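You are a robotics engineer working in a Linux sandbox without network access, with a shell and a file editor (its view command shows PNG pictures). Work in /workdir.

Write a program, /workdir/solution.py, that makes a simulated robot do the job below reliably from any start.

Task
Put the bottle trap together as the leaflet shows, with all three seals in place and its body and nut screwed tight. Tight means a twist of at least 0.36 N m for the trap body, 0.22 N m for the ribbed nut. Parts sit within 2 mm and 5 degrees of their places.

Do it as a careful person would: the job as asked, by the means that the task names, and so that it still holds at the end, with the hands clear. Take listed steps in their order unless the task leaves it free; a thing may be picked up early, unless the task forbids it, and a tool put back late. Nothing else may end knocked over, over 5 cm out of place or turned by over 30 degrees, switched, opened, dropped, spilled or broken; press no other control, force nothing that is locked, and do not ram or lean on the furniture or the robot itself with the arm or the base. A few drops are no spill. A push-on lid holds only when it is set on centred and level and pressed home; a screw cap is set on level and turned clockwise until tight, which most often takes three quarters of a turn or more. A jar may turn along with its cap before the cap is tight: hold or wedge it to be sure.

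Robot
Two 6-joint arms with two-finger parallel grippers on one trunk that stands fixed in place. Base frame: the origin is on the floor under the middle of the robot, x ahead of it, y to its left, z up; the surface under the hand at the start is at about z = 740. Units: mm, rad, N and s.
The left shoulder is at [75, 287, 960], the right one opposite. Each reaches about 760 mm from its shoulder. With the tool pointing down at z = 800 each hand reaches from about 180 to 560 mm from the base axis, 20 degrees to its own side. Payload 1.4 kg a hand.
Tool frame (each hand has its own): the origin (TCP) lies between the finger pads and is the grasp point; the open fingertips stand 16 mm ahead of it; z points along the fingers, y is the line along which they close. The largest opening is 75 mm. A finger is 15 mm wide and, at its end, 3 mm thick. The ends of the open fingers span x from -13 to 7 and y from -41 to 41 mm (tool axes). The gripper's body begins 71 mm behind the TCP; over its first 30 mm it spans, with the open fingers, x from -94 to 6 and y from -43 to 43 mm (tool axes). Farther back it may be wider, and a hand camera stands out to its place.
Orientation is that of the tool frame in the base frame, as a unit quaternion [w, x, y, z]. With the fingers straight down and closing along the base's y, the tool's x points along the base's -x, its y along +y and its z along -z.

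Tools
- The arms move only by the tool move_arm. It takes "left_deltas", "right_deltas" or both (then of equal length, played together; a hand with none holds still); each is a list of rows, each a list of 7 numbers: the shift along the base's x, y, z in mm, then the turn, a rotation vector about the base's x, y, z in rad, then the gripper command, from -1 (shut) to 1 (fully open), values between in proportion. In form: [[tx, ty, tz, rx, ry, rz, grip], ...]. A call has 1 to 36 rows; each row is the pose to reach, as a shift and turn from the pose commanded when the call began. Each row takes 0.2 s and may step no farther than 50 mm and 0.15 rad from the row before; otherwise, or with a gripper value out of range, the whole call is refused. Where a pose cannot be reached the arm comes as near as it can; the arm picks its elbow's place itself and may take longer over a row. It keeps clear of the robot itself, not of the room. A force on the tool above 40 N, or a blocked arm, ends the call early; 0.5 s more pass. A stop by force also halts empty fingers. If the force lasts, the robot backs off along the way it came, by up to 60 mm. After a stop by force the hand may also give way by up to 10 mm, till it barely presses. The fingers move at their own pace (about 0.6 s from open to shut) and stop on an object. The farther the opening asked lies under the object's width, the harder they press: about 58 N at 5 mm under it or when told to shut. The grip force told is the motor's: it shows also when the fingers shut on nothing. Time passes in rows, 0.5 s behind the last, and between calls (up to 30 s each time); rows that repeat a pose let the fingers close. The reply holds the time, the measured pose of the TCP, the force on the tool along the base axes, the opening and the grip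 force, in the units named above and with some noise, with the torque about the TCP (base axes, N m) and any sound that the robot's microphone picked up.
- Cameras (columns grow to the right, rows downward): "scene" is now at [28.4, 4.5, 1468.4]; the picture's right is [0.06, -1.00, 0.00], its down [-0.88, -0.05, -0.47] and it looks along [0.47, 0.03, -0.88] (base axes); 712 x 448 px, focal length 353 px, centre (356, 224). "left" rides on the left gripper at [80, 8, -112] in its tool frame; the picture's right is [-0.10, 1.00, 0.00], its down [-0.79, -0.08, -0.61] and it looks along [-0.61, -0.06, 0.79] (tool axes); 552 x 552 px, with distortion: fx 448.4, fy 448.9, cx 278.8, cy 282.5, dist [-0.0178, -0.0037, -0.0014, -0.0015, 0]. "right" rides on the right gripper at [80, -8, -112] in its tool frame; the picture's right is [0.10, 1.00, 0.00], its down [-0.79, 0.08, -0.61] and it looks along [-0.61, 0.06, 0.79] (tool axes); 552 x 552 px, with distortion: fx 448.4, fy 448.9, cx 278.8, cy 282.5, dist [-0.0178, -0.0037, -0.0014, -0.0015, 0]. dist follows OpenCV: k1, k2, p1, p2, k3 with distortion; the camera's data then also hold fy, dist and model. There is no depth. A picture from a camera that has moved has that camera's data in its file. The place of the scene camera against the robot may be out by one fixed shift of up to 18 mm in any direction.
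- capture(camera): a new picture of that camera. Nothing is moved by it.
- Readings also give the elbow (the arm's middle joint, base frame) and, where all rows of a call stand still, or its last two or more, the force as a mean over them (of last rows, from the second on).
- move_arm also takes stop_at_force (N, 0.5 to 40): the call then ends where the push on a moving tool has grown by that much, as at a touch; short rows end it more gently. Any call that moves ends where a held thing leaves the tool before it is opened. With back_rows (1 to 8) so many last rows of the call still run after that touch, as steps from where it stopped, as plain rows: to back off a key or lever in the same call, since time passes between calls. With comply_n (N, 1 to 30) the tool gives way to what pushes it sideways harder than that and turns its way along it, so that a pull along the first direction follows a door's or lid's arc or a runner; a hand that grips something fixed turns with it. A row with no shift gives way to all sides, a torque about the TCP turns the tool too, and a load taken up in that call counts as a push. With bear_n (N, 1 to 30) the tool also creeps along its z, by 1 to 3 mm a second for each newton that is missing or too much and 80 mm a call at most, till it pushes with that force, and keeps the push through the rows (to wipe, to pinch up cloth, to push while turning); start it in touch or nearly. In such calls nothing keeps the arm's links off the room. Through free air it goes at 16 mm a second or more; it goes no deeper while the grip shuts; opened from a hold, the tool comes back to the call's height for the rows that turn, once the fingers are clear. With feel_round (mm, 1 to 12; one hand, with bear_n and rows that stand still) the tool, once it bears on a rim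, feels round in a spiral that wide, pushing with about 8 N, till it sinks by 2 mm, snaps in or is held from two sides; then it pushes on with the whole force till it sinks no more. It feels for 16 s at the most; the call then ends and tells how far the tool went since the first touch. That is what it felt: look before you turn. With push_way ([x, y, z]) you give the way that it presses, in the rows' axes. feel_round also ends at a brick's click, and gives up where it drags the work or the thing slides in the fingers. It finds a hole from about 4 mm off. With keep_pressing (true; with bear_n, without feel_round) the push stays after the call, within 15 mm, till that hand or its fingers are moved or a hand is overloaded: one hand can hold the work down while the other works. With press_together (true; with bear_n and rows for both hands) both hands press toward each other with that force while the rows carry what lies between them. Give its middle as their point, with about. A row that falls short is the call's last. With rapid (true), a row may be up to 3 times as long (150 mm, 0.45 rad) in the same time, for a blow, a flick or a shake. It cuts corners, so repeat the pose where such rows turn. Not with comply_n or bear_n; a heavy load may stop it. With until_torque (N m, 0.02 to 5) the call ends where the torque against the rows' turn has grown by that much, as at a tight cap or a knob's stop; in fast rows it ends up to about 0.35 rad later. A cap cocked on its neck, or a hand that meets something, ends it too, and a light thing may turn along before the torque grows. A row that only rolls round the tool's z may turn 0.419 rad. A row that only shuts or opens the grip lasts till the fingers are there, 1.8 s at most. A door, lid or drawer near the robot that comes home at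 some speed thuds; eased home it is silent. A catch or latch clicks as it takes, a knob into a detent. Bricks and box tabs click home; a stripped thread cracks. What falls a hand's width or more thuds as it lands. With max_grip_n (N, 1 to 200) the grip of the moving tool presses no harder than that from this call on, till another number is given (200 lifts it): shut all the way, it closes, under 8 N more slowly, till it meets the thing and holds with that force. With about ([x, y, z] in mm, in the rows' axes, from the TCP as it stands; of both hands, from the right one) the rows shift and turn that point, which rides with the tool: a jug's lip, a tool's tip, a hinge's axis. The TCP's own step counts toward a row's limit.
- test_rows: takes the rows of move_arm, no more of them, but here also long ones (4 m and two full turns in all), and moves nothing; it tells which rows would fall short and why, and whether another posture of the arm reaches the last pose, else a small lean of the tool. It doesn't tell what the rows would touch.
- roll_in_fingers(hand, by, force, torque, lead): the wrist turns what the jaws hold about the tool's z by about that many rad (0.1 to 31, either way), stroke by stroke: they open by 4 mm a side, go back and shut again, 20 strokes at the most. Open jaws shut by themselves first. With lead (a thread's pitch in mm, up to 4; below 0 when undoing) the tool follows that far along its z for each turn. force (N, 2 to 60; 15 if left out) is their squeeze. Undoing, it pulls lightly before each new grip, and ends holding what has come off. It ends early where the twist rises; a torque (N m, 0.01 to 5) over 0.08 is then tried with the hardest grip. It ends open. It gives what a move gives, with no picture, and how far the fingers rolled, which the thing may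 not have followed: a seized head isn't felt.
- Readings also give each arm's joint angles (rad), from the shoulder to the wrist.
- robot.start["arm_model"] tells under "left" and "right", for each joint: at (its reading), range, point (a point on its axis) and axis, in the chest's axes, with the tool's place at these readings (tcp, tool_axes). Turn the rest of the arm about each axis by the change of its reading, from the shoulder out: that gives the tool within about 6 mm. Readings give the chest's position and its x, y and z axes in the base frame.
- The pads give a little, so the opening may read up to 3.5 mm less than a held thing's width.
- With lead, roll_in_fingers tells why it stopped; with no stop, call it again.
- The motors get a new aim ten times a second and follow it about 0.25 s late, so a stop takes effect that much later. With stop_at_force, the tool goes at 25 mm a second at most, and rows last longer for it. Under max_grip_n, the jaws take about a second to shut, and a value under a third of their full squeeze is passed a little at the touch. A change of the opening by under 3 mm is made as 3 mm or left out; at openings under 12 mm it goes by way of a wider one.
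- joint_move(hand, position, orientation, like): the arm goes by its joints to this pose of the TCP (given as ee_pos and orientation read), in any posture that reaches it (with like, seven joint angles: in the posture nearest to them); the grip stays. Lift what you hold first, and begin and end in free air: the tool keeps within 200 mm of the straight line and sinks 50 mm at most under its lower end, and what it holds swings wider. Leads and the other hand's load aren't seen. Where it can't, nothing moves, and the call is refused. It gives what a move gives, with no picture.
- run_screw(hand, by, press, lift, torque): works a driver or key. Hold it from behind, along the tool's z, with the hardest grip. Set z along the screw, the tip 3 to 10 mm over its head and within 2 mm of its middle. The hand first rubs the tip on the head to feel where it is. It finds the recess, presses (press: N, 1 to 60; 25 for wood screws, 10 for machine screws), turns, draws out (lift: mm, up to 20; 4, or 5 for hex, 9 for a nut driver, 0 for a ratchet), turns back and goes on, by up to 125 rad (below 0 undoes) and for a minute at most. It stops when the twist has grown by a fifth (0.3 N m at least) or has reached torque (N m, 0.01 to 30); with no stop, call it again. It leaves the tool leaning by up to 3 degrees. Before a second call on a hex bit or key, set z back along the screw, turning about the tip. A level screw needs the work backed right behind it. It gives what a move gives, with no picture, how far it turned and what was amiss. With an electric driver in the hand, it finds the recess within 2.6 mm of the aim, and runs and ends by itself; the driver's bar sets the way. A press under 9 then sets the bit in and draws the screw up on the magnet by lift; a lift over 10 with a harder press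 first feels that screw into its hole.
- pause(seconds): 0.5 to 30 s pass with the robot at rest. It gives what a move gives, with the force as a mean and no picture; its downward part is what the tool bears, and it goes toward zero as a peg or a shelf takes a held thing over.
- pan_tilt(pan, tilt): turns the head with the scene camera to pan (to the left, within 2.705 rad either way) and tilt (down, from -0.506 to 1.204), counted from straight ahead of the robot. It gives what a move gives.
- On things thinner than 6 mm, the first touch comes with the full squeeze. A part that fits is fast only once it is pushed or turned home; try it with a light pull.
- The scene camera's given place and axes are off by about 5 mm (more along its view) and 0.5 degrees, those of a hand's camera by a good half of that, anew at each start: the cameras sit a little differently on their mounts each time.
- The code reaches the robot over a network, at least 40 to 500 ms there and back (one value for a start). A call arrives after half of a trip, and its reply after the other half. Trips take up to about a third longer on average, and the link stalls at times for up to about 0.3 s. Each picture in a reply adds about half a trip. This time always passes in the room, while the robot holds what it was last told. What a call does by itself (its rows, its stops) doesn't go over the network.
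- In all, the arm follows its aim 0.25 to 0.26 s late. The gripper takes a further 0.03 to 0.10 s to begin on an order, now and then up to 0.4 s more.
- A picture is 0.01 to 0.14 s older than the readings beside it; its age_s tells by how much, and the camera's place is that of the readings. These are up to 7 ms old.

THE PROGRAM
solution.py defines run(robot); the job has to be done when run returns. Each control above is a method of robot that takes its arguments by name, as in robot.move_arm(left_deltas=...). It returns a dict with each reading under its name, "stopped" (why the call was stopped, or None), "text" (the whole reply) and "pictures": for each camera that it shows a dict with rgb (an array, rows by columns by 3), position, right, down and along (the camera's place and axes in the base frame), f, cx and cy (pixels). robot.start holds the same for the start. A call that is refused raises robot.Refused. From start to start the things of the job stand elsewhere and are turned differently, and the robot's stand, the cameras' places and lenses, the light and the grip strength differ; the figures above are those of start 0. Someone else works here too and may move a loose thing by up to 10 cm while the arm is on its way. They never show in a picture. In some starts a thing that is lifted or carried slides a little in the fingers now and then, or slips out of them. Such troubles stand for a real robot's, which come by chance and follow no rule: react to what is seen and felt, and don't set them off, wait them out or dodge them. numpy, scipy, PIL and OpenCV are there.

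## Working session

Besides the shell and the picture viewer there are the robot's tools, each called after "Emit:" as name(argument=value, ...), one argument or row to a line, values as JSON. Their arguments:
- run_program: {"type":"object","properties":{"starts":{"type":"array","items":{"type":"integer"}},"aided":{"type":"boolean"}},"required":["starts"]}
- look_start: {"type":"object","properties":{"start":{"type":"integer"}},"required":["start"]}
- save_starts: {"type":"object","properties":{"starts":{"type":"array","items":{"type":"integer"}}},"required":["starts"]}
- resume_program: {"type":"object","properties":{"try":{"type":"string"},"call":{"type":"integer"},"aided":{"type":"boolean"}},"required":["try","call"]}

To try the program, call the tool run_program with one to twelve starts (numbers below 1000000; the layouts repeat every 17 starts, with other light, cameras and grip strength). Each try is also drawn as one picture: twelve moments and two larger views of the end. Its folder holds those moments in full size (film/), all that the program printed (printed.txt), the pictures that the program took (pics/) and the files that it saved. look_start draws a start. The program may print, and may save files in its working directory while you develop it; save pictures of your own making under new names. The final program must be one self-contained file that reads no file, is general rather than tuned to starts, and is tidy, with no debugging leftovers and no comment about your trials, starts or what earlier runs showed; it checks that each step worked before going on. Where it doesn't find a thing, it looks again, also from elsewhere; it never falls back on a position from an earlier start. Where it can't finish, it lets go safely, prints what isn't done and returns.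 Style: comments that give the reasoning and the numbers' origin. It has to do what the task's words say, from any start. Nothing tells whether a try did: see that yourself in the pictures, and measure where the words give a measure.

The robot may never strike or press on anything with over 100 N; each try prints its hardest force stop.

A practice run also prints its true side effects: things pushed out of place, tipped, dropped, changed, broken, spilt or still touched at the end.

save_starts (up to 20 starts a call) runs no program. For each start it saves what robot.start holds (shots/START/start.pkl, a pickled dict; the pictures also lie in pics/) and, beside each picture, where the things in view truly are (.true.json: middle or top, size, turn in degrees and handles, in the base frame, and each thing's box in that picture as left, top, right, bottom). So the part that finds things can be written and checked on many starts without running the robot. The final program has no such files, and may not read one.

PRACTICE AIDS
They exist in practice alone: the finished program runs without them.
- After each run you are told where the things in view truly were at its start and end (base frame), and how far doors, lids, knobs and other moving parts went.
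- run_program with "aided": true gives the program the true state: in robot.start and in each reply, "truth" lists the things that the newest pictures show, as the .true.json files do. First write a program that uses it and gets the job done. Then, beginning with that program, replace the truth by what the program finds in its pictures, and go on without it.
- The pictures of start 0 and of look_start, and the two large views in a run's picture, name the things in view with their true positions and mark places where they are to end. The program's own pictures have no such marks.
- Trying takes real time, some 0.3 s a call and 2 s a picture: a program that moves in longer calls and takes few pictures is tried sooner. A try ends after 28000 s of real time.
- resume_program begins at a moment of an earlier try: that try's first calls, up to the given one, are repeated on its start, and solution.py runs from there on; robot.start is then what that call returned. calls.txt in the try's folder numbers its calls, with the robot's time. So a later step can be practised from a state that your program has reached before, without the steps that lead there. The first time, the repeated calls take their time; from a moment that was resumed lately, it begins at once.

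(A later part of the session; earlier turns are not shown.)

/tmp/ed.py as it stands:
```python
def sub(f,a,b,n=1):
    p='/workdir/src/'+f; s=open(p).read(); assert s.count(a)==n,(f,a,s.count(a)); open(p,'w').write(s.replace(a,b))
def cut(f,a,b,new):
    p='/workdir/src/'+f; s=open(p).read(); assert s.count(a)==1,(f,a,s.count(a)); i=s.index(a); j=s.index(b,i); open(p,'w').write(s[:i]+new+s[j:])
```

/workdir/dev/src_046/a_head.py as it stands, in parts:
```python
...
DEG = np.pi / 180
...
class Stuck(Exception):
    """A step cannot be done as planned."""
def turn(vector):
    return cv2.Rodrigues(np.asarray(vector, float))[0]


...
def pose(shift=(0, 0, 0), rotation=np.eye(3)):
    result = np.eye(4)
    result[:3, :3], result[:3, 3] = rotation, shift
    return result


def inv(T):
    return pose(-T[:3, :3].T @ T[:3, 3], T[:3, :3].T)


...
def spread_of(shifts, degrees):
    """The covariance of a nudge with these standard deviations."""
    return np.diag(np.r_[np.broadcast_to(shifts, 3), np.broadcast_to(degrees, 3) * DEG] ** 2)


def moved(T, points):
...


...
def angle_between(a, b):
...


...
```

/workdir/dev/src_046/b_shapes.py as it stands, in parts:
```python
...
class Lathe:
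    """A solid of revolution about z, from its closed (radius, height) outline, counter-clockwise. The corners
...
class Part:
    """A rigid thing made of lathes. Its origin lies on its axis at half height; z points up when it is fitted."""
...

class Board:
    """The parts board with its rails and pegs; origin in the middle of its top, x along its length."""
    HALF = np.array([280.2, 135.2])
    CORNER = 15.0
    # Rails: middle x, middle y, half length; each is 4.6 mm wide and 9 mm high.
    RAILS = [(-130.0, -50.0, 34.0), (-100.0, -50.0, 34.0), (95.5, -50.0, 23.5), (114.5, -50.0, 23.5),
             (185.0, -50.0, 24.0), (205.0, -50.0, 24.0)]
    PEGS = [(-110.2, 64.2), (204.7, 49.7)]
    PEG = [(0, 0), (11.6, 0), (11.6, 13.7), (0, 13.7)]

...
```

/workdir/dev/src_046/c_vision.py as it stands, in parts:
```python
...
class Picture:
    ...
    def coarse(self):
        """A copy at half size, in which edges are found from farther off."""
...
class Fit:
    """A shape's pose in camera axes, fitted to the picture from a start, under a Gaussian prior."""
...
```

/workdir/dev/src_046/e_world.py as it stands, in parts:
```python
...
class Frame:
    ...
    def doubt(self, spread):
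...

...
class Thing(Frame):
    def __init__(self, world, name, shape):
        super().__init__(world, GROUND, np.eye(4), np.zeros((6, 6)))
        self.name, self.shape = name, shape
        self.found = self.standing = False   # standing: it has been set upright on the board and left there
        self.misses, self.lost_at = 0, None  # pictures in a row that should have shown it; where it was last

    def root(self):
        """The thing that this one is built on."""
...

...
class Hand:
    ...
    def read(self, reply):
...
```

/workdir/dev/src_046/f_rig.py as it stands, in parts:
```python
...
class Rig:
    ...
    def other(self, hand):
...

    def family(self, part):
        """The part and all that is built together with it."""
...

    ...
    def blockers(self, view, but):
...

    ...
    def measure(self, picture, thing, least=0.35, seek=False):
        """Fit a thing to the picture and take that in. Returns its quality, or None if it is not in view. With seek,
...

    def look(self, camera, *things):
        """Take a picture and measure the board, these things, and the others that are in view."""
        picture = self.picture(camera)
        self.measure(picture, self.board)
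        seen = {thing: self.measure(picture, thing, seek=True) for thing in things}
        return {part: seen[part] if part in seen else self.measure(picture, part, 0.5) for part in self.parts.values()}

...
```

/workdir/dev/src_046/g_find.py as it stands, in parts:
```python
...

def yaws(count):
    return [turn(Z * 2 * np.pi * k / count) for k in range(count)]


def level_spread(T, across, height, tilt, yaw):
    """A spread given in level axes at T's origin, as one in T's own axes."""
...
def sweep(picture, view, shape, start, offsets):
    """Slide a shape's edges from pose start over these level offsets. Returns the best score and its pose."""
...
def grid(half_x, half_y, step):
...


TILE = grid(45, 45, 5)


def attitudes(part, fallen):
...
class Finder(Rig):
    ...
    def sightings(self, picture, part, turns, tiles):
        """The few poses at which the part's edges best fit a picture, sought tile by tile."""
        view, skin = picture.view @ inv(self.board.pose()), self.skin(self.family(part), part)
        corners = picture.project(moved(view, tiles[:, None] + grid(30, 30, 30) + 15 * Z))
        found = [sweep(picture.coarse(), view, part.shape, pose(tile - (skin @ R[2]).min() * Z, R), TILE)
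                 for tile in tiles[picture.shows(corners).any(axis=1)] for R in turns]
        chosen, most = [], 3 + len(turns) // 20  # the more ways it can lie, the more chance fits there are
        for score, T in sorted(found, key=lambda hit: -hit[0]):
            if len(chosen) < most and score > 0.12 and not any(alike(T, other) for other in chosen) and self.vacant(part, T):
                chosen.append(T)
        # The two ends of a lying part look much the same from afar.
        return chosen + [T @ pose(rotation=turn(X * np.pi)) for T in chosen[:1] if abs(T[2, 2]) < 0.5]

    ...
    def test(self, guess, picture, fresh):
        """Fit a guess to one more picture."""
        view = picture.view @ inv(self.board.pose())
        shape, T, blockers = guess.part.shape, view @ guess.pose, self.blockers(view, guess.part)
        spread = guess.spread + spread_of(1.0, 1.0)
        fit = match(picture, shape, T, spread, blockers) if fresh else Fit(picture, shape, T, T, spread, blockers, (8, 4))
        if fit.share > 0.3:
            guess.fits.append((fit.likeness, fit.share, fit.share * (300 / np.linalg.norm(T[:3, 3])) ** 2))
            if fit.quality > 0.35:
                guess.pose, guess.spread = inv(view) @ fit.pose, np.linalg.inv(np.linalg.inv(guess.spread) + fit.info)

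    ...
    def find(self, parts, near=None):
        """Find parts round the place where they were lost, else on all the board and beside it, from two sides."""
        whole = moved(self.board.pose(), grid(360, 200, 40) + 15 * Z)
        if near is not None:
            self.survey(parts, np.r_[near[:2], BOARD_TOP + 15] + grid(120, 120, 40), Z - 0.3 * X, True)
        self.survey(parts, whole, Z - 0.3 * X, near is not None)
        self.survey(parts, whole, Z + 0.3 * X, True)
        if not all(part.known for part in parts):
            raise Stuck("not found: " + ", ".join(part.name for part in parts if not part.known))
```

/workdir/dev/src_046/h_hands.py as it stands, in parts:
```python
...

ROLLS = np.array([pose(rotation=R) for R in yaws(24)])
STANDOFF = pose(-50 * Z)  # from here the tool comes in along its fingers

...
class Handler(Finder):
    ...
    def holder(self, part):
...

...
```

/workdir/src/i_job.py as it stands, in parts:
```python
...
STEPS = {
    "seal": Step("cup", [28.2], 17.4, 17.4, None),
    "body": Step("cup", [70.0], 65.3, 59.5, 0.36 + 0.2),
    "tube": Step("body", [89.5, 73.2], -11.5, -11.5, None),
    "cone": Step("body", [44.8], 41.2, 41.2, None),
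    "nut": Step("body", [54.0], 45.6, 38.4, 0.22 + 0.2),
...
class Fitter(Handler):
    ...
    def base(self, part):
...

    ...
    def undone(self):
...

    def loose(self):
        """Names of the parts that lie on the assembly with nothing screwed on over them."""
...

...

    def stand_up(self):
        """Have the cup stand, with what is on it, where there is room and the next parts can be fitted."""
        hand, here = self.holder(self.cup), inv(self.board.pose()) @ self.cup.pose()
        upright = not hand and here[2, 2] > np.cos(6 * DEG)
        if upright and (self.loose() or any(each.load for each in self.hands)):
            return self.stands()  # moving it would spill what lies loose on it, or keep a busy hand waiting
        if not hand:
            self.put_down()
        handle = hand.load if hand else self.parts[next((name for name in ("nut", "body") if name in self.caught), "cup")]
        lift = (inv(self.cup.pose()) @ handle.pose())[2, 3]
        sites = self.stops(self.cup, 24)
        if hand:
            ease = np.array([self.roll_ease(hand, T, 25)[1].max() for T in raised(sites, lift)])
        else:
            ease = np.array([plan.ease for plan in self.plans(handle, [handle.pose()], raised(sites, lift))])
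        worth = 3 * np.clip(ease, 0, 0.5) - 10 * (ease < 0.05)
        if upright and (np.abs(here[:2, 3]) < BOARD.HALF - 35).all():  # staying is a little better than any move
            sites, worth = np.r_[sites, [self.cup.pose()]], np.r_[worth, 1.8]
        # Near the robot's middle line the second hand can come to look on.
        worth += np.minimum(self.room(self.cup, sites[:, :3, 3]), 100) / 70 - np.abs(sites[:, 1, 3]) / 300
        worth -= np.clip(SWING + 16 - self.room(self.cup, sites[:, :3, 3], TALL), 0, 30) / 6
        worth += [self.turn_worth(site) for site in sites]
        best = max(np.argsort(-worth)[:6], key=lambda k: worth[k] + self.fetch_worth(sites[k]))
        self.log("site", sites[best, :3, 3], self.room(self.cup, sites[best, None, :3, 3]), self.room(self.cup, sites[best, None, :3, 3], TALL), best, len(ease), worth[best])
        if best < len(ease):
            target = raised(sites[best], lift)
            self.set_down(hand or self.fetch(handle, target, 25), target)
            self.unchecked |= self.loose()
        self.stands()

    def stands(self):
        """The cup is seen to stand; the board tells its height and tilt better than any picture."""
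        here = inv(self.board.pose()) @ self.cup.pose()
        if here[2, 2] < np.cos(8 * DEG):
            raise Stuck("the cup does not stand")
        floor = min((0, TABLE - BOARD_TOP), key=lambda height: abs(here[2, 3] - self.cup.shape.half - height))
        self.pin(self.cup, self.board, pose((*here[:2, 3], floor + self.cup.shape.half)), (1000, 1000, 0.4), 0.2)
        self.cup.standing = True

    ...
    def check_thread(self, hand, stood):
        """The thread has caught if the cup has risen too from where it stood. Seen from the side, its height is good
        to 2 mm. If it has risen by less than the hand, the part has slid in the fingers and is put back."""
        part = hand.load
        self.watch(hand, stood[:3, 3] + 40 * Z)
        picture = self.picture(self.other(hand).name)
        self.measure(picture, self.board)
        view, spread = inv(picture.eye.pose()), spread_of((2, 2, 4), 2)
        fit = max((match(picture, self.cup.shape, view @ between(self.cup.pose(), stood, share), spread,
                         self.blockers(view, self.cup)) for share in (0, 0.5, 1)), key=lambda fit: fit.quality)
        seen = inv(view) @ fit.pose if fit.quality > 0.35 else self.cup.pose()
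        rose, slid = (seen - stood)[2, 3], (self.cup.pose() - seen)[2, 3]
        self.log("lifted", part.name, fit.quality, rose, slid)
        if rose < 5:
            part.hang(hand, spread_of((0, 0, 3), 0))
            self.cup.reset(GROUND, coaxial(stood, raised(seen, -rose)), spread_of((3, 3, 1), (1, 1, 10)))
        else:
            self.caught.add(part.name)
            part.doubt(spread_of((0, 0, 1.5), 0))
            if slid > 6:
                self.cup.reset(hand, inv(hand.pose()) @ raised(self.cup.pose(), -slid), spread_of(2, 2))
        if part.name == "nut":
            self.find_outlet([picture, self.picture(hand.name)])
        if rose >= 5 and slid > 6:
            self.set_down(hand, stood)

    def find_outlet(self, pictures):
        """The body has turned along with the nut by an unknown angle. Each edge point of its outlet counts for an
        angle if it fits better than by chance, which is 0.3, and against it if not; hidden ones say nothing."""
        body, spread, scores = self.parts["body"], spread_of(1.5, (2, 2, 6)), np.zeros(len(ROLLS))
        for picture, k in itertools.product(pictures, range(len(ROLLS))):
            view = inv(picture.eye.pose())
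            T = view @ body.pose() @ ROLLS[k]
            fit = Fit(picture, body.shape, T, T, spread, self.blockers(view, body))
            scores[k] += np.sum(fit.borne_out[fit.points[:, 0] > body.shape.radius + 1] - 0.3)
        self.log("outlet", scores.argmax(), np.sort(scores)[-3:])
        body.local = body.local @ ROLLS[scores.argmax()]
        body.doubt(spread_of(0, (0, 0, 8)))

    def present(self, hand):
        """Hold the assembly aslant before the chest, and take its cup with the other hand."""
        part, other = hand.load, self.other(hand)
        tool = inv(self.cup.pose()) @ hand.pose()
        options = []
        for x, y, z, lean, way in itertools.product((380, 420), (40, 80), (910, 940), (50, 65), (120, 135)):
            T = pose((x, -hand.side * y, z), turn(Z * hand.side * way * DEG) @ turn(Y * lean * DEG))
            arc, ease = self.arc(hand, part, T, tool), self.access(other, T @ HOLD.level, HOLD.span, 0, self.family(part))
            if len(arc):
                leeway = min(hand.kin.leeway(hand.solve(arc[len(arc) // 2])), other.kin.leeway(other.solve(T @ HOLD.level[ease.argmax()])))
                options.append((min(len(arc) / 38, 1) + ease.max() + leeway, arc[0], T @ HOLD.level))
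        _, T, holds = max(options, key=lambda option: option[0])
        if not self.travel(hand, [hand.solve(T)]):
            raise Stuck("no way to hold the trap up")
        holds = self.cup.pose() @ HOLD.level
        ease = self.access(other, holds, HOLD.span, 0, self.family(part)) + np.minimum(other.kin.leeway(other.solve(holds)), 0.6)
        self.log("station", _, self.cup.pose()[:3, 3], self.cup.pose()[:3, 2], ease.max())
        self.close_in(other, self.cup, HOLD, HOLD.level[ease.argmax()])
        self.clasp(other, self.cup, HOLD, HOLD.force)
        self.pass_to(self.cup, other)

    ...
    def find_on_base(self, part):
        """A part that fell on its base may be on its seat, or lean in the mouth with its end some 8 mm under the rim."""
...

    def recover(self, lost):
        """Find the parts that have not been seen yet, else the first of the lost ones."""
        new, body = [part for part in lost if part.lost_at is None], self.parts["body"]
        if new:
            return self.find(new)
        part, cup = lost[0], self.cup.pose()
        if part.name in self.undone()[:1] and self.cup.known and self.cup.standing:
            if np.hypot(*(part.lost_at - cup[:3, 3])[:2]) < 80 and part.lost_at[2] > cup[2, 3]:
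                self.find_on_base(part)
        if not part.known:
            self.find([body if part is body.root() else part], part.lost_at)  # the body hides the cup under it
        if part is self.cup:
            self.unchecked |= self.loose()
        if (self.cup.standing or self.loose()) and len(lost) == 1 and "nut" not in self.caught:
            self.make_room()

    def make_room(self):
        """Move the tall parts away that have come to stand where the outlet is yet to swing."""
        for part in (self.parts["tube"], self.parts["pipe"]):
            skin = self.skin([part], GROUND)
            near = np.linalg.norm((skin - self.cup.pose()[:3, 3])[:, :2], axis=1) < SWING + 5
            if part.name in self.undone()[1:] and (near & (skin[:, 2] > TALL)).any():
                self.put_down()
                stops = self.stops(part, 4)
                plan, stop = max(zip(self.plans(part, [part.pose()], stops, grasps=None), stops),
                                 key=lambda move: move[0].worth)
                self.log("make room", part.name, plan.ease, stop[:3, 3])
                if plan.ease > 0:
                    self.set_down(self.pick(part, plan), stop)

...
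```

```bash
cd /workdir; python - <<'EOF'
exec(open('/tmp/ed.py').read())
# outlet tracking
cut('i_job.py','''    def find_outlet(self, pictures):''','''    def present(self''','')
sub('i_job.py','''        if part.name == "nut":
            self.find_outlet([picture, self.picture(hand.name)])''','''        if part.name == "nut":  # the body has turned along by an unknown angle
            self.find_outlet([picture, self.picture(hand.name)], ROLLS, -np.inf)''')
sub('f_rig.py','''    def look(self, camera, *things):
        """Take a picture and measure the board, these things, and the others that are in view."""
        picture = self.picture(camera)
        self.measure(picture, self.board)
''','''    def outlet_evidence(self, picture, roll):
        """How far a picture bears out the body's outlet, turned by this roll. Each of its edge points counts for it if
        it fits better than by chance, which is 0.3, and against it if not; hidden ones say nothing."""
        body, view = self.parts["body"], inv(picture.eye.pose())
        T = view @ body.pose() @ roll
        fit = Fit(picture, body.shape, T, T, spread_of(1.5, (2, 2, 6)), self.blockers(view, body))
        return np.sum(fit.borne_out[fit.points[:, 0] > body.shape.radius + 1] - 0.3)

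    def find_outlet(self, pictures, rolls, least):
        """Turn the body on the map by the best of these rolls, if the evidence for it is enough."""
        body, scores = self.parts["body"], [sum(self.outlet_evidence(one, roll) for one in pictures) for roll in rolls]
        self.log("outlet", np.argmax(scores), len(rolls), np.sort(scores)[-3:])
        if max(scores) > least:
            body.local = body.local @ rolls[np.argmax(scores)]
            body.doubt(spread_of(0, (0, 0, 8)))

    def look(self, camera, *things):
        """Take a picture and measure the board, these things, and the others that are in view."""
        picture = self.picture(camera)
        self.measure(picture, self.board)
        # A fit hardly follows the body's turn, so that is sought within 60 degrees whenever the outlet is missed.
        if self.parts["body"].known and self.outlet_evidence(picture, np.eye(4)) < 0:
            self.find_outlet([picture], ROLLS[np.arange(-4, 5)], 10)
''')
sub('h_hands.py','''ROLLS = np.array([pose(rotation=R) for R in yaws(24)])
''','')
sub('g_find.py','''def yaws(count):
    return [turn(Z * 2 * np.pi * k / count) for k in range(count)]


''','')
# composite figure
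sub('b_shapes.py','''class Board:
''','''def joined(shapes, poses):
    """One Part of several, in the axes of the first."""
    return Part(shapes[0].paint, *(Lathe(lathe.start, inv(poses[0]) @ T @ lathe.frame, lathe.dull)
                                   for shape, T in zip(shapes, poses) for lathe in shape.lathes))


class Board:
''')
sub('e_world.py','''        self.name, self.shape = name, shape
''','''        self.name, self.shape = name, shape
        self.figure = shape                  # what to look for when it is lost
''')
sub('g_find.py','sweep(picture.coarse(), view, part.shape,','sweep(picture.coarse(), view, part.figure,')
sub('g_find.py','shape, T, blockers = guess.part.shape,','shape, T, blockers = guess.part.figure,')
sub('g_find.py','''        whole = moved(self.board.pose(), grid(360, 200, 40) + 15 * Z)
''','''        for part in parts:  # with the outer parts that are built together with it
            members = [part] + [other for other in self.family(part) if other is not part and other.name in OUTER]
            part.figure = joined([member.shape for member in members], [member.pose() for member in members])
        whole = moved(self.board.pose(), grid(360, 200, 40) + 15 * Z)
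''')
sub('g_find.py','''TILE = grid(45, 45, 5)
''','''TILE = grid(45, 45, 5)
OUTER = ("cup", "body", "nut", "pipe")
''')
# recover
cut('i_job.py','''    def recover(self, lost):''','''    def make_room(self''','''    def recover(self, lost):
        """Find the parts that have not been seen yet, else the first of the lost ones."""
        new, part, body = [part for part in lost if part.lost_at is None], lost[0], self.parts["body"]
        if new:
            return self.find(new)
        if part.name == self.undone()[0] and self.upright():
            x, y, z = moved(inv(self.base(part).pose()), part.lost_at)
            if np.hypot(x, y) < 60 and z > STEPS[part.name].rest - 10:
                self.find_on_base(part)
        if not part.known:
            self.find([body if part is body.root() else part], part.lost_at)  # the body hides the cup under it
        if part is self.cup and self.loose():
            # A part on a thread is tried by turning it. It covers the others, which stay in unless all falls over.
            if not (self.upright() and any(STEPS[name].twist for name in self.loose())):
                self.unchecked |= self.loose()
            if self.upright():
                self.stands()
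        if self.cup.standing and len(lost) == 1 and "nut" not in self.caught:
            self.make_room()

''')
sub('i_job.py','''    def stand_up(self):
        """Have the cup stand, with what is on it, where there is room and the next parts can be fitted."""
        hand, here = self.holder(self.cup), inv(self.board.pose()) @ self.cup.pose()
        upright = not hand and here[2, 2] > np.cos(6 * DEG)
''','''    def upright(self):
        tilt = angle_between(self.board.pose()[:3, 2], self.cup.pose()[:3, 2])
        return self.cup.known and not self.holder(self.cup) and tilt < 8 * DEG

    def stand_up(self):
        """Have the cup stand, with what is on it, where there is room and the next parts can be fitted."""
        hand, here, upright = self.holder(self.cup), inv(self.board.pose()) @ self.cup.pose(), self.upright()
''')
sub('i_job.py','''        if here[2, 2] < np.cos(8 * DEG):
            raise Stuck("the cup does not stand")''','''        if not self.upright():
            raise Stuck("the cup does not stand")''')
EOF
cat src/a_head.py
```

```text
"""Assemble the bottle trap."""
import collections
import copy
import functools
import itertools

import cv2
import numpy as np
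from scipy.spatial.transform import Rotation

cv2.setNumThreads(1)  # the pictures are too small to gain from threads

# Units: mm, rad, N. A pose is a 4 x 4 matrix; a "nudge" is a shift and a rotation vector in its own axes.
X, Y, Z = np.eye(3)
DEG = np.pi / 180
TABLE = 740.0             # given by the task
BOARD_TOP = TABLE + 10.0  # the parts board is 10 mm thick


class Stuck(Exception):
    """A step cannot be done as planned."""


def turn(vector):
    return cv2.Rodrigues(np.asarray(vector, float))[0]


def turn_of(matrix):
    return cv2.Rodrigues(np.ascontiguousarray(matrix[:3, :3]))[0].ravel()


def pose(shift=(0, 0, 0), rotation=np.eye(3)):
    result = np.eye(4)
    result[:3, :3], result[:3, 3] = rotation, shift
    return result


def inv(T):
    return pose(-T[:3, :3].T @ T[:3, 3], T[:3, :3].T)


def nudge(d):
    return pose(d[:3], turn(d[3:]))


def gap(A, B):
    """The nudge that takes pose A to pose B."""
    D = inv(A) @ B
    return np.r_[D[:3, 3], turn_of(D)]


def between(A, B, share):
    return A @ nudge(gap(A, B) * share)


def raised(T, height):
    return pose(height * Z) @ T


def adjoint(T):
    """Carries a nudge in T's own axes over to the axes that T is given in."""
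    A = np.kron(np.eye(2), T[:3, :3])
    A[:3, 3:] = np.cross(T[:3, 3], T[:3, :3].T).T
    return A


def spread_of(shifts, degrees):
    """The covariance of a nudge with these standard deviations."""
    return np.diag(np.r_[np.broadcast_to(shifts, 3), np.broadcast_to(degrees, 3) * DEG] ** 2)


def moved(T, points):
    return points @ T[:3, :3].T + T[:3, 3]


def unit(v):
    return v / np.maximum(np.linalg.norm(v, axis=-1, keepdims=True), 1e-9)


def angle_between(a, b):
    return float(np.arccos(np.clip(unit(a) @ unit(b), -1, 1)))


def box_distance(points, low, high):
    """From points to a box; negative inside it."""
    beyond = np.maximum(low - points, points - high)
    return np.sqrt(np.sum(np.maximum(beyond, 0) ** 2, axis=-1)) + np.minimum(beyond.max(axis=-1), 0)


def swing(a, b):
    """The smallest rotation that takes direction a to direction b."""
    axis = np.cross(a, b)
    if np.linalg.norm(axis) < 1e-9 and a @ b < 0:
        axis = np.cross(a, [0.6, 0.48, 0.64])
    return turn(unit(axis) * angle_between(a, b))
```

```bash
cd /workdir && cat src/a_head.py && wc -l src/*.py && cat dev/mk.sh
```

```text
"""Assemble the bottle trap."""
import collections
import copy
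import functools
import itertools

import cv2
import numpy as np
from scipy.spatial.transform import Rotation

cv2.setNumThreads(1)  # the pictures are too small to gain from threads

# Units: mm, rad, N. A pose is a 4 x 4 matrix; a "nudge" is a shift and a rotation vector in its own axes.
X, Y, Z = np.eye(3)
DEG = np.pi / 180
TABLE = 740.0             # given by the task
BOARD_TOP = TABLE + 10.0  # the parts board is 10 mm thick


class Stuck(Exception):
    """A step cannot be done as planned."""


def turn(vector):
    return cv2.Rodrigues(np.asarray(vector, float))[0]


def turn_of(matrix):
    return cv2.Rodrigues(np.ascontiguousarray(matrix[:3, :3]))[0].ravel()


def pose(shift=(0, 0, 0), rotation=np.eye(3)):
    result = np.eye(4)
    result[:3, :3], result[:3, 3] = rotation, shift
    return result


def inv(T):
    return pose(-T[:3, :3].T @ T[:3, 3], T[:3, :3].T)


def nudge(d):
    return pose(d[:3], turn(d[3:]))


def gap(A, B):
    """The nudge that takes pose A to pose B."""
    D = inv(A) @ B
    return np.r_[D[:3, 3], turn_of(D)]


def between(A, B, share):
    return A @ nudge(gap(A, B) * share)


def raised(T, height):
    return pose(height * Z) @ T


def adjoint(T):
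    """Carries a nudge in T's own axes over to the axes that T is given in."""
    A = np.kron(np.eye(2), T[:3, :3])
    A[:3, 3:] = np.cross(T[:3, 3], T[:3, :3].T).T
    return A


def spread_of(shifts, degrees):
    """The covariance of a nudge with these standard deviations."""
    return np.diag(np.r_[np.broadcast_to(shifts, 3), np.broadcast_to(degrees, 3) * DEG] ** 2)


def moved(T, points):
    return points @ T[:3, :3].T + T[:3, 3]


def unit(v):
    return v / np.maximum(np.linalg.norm(v, axis=-1, keepdims=True), 1e-9)


def angle_between(a, b):
    return float(np.arccos(np.clip(unit(a) @ unit(b), -1, 1)))


def box_distance(points, low, high):
    """From points to a box; negative inside it."""
    beyond = np.maximum(low - points, points - high)
    return np.sqrt(np.sum(np.maximum(beyond, 0) ** 2, axis=-1)) + np.minimum(beyond.max(axis=-1), 0)


def swing(a, b):
    """The smallest rotation that takes direction a to direction b."""
    axis = np.cross(a, b)
    if np.linalg.norm(axis) < 1e-9 and a @ b < 0:
        axis = np.cross(a, [0.6, 0.48, 0.64])
    return turn(unit(axis) * angle_between(a, b))


    97 src/a_head.py
   232 src/b_shapes.py
   227 src/c_vision.py
    84 src/d_arm.py
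   202 src/e_world.py
   305 src/f_rig.py
   277 src/g_find.py
   266 src/h_hands.py
   668 src/i_job.py
     7 src/j_run.py
  2365 total
#!/bin/bash
# build solution.py from the sources plus an experiment
cd /workdir; cat src/*.py dev/devlib.py "$@" > solution.py; python -c "import ast;ast.parse(open('solution.py').read())"
```

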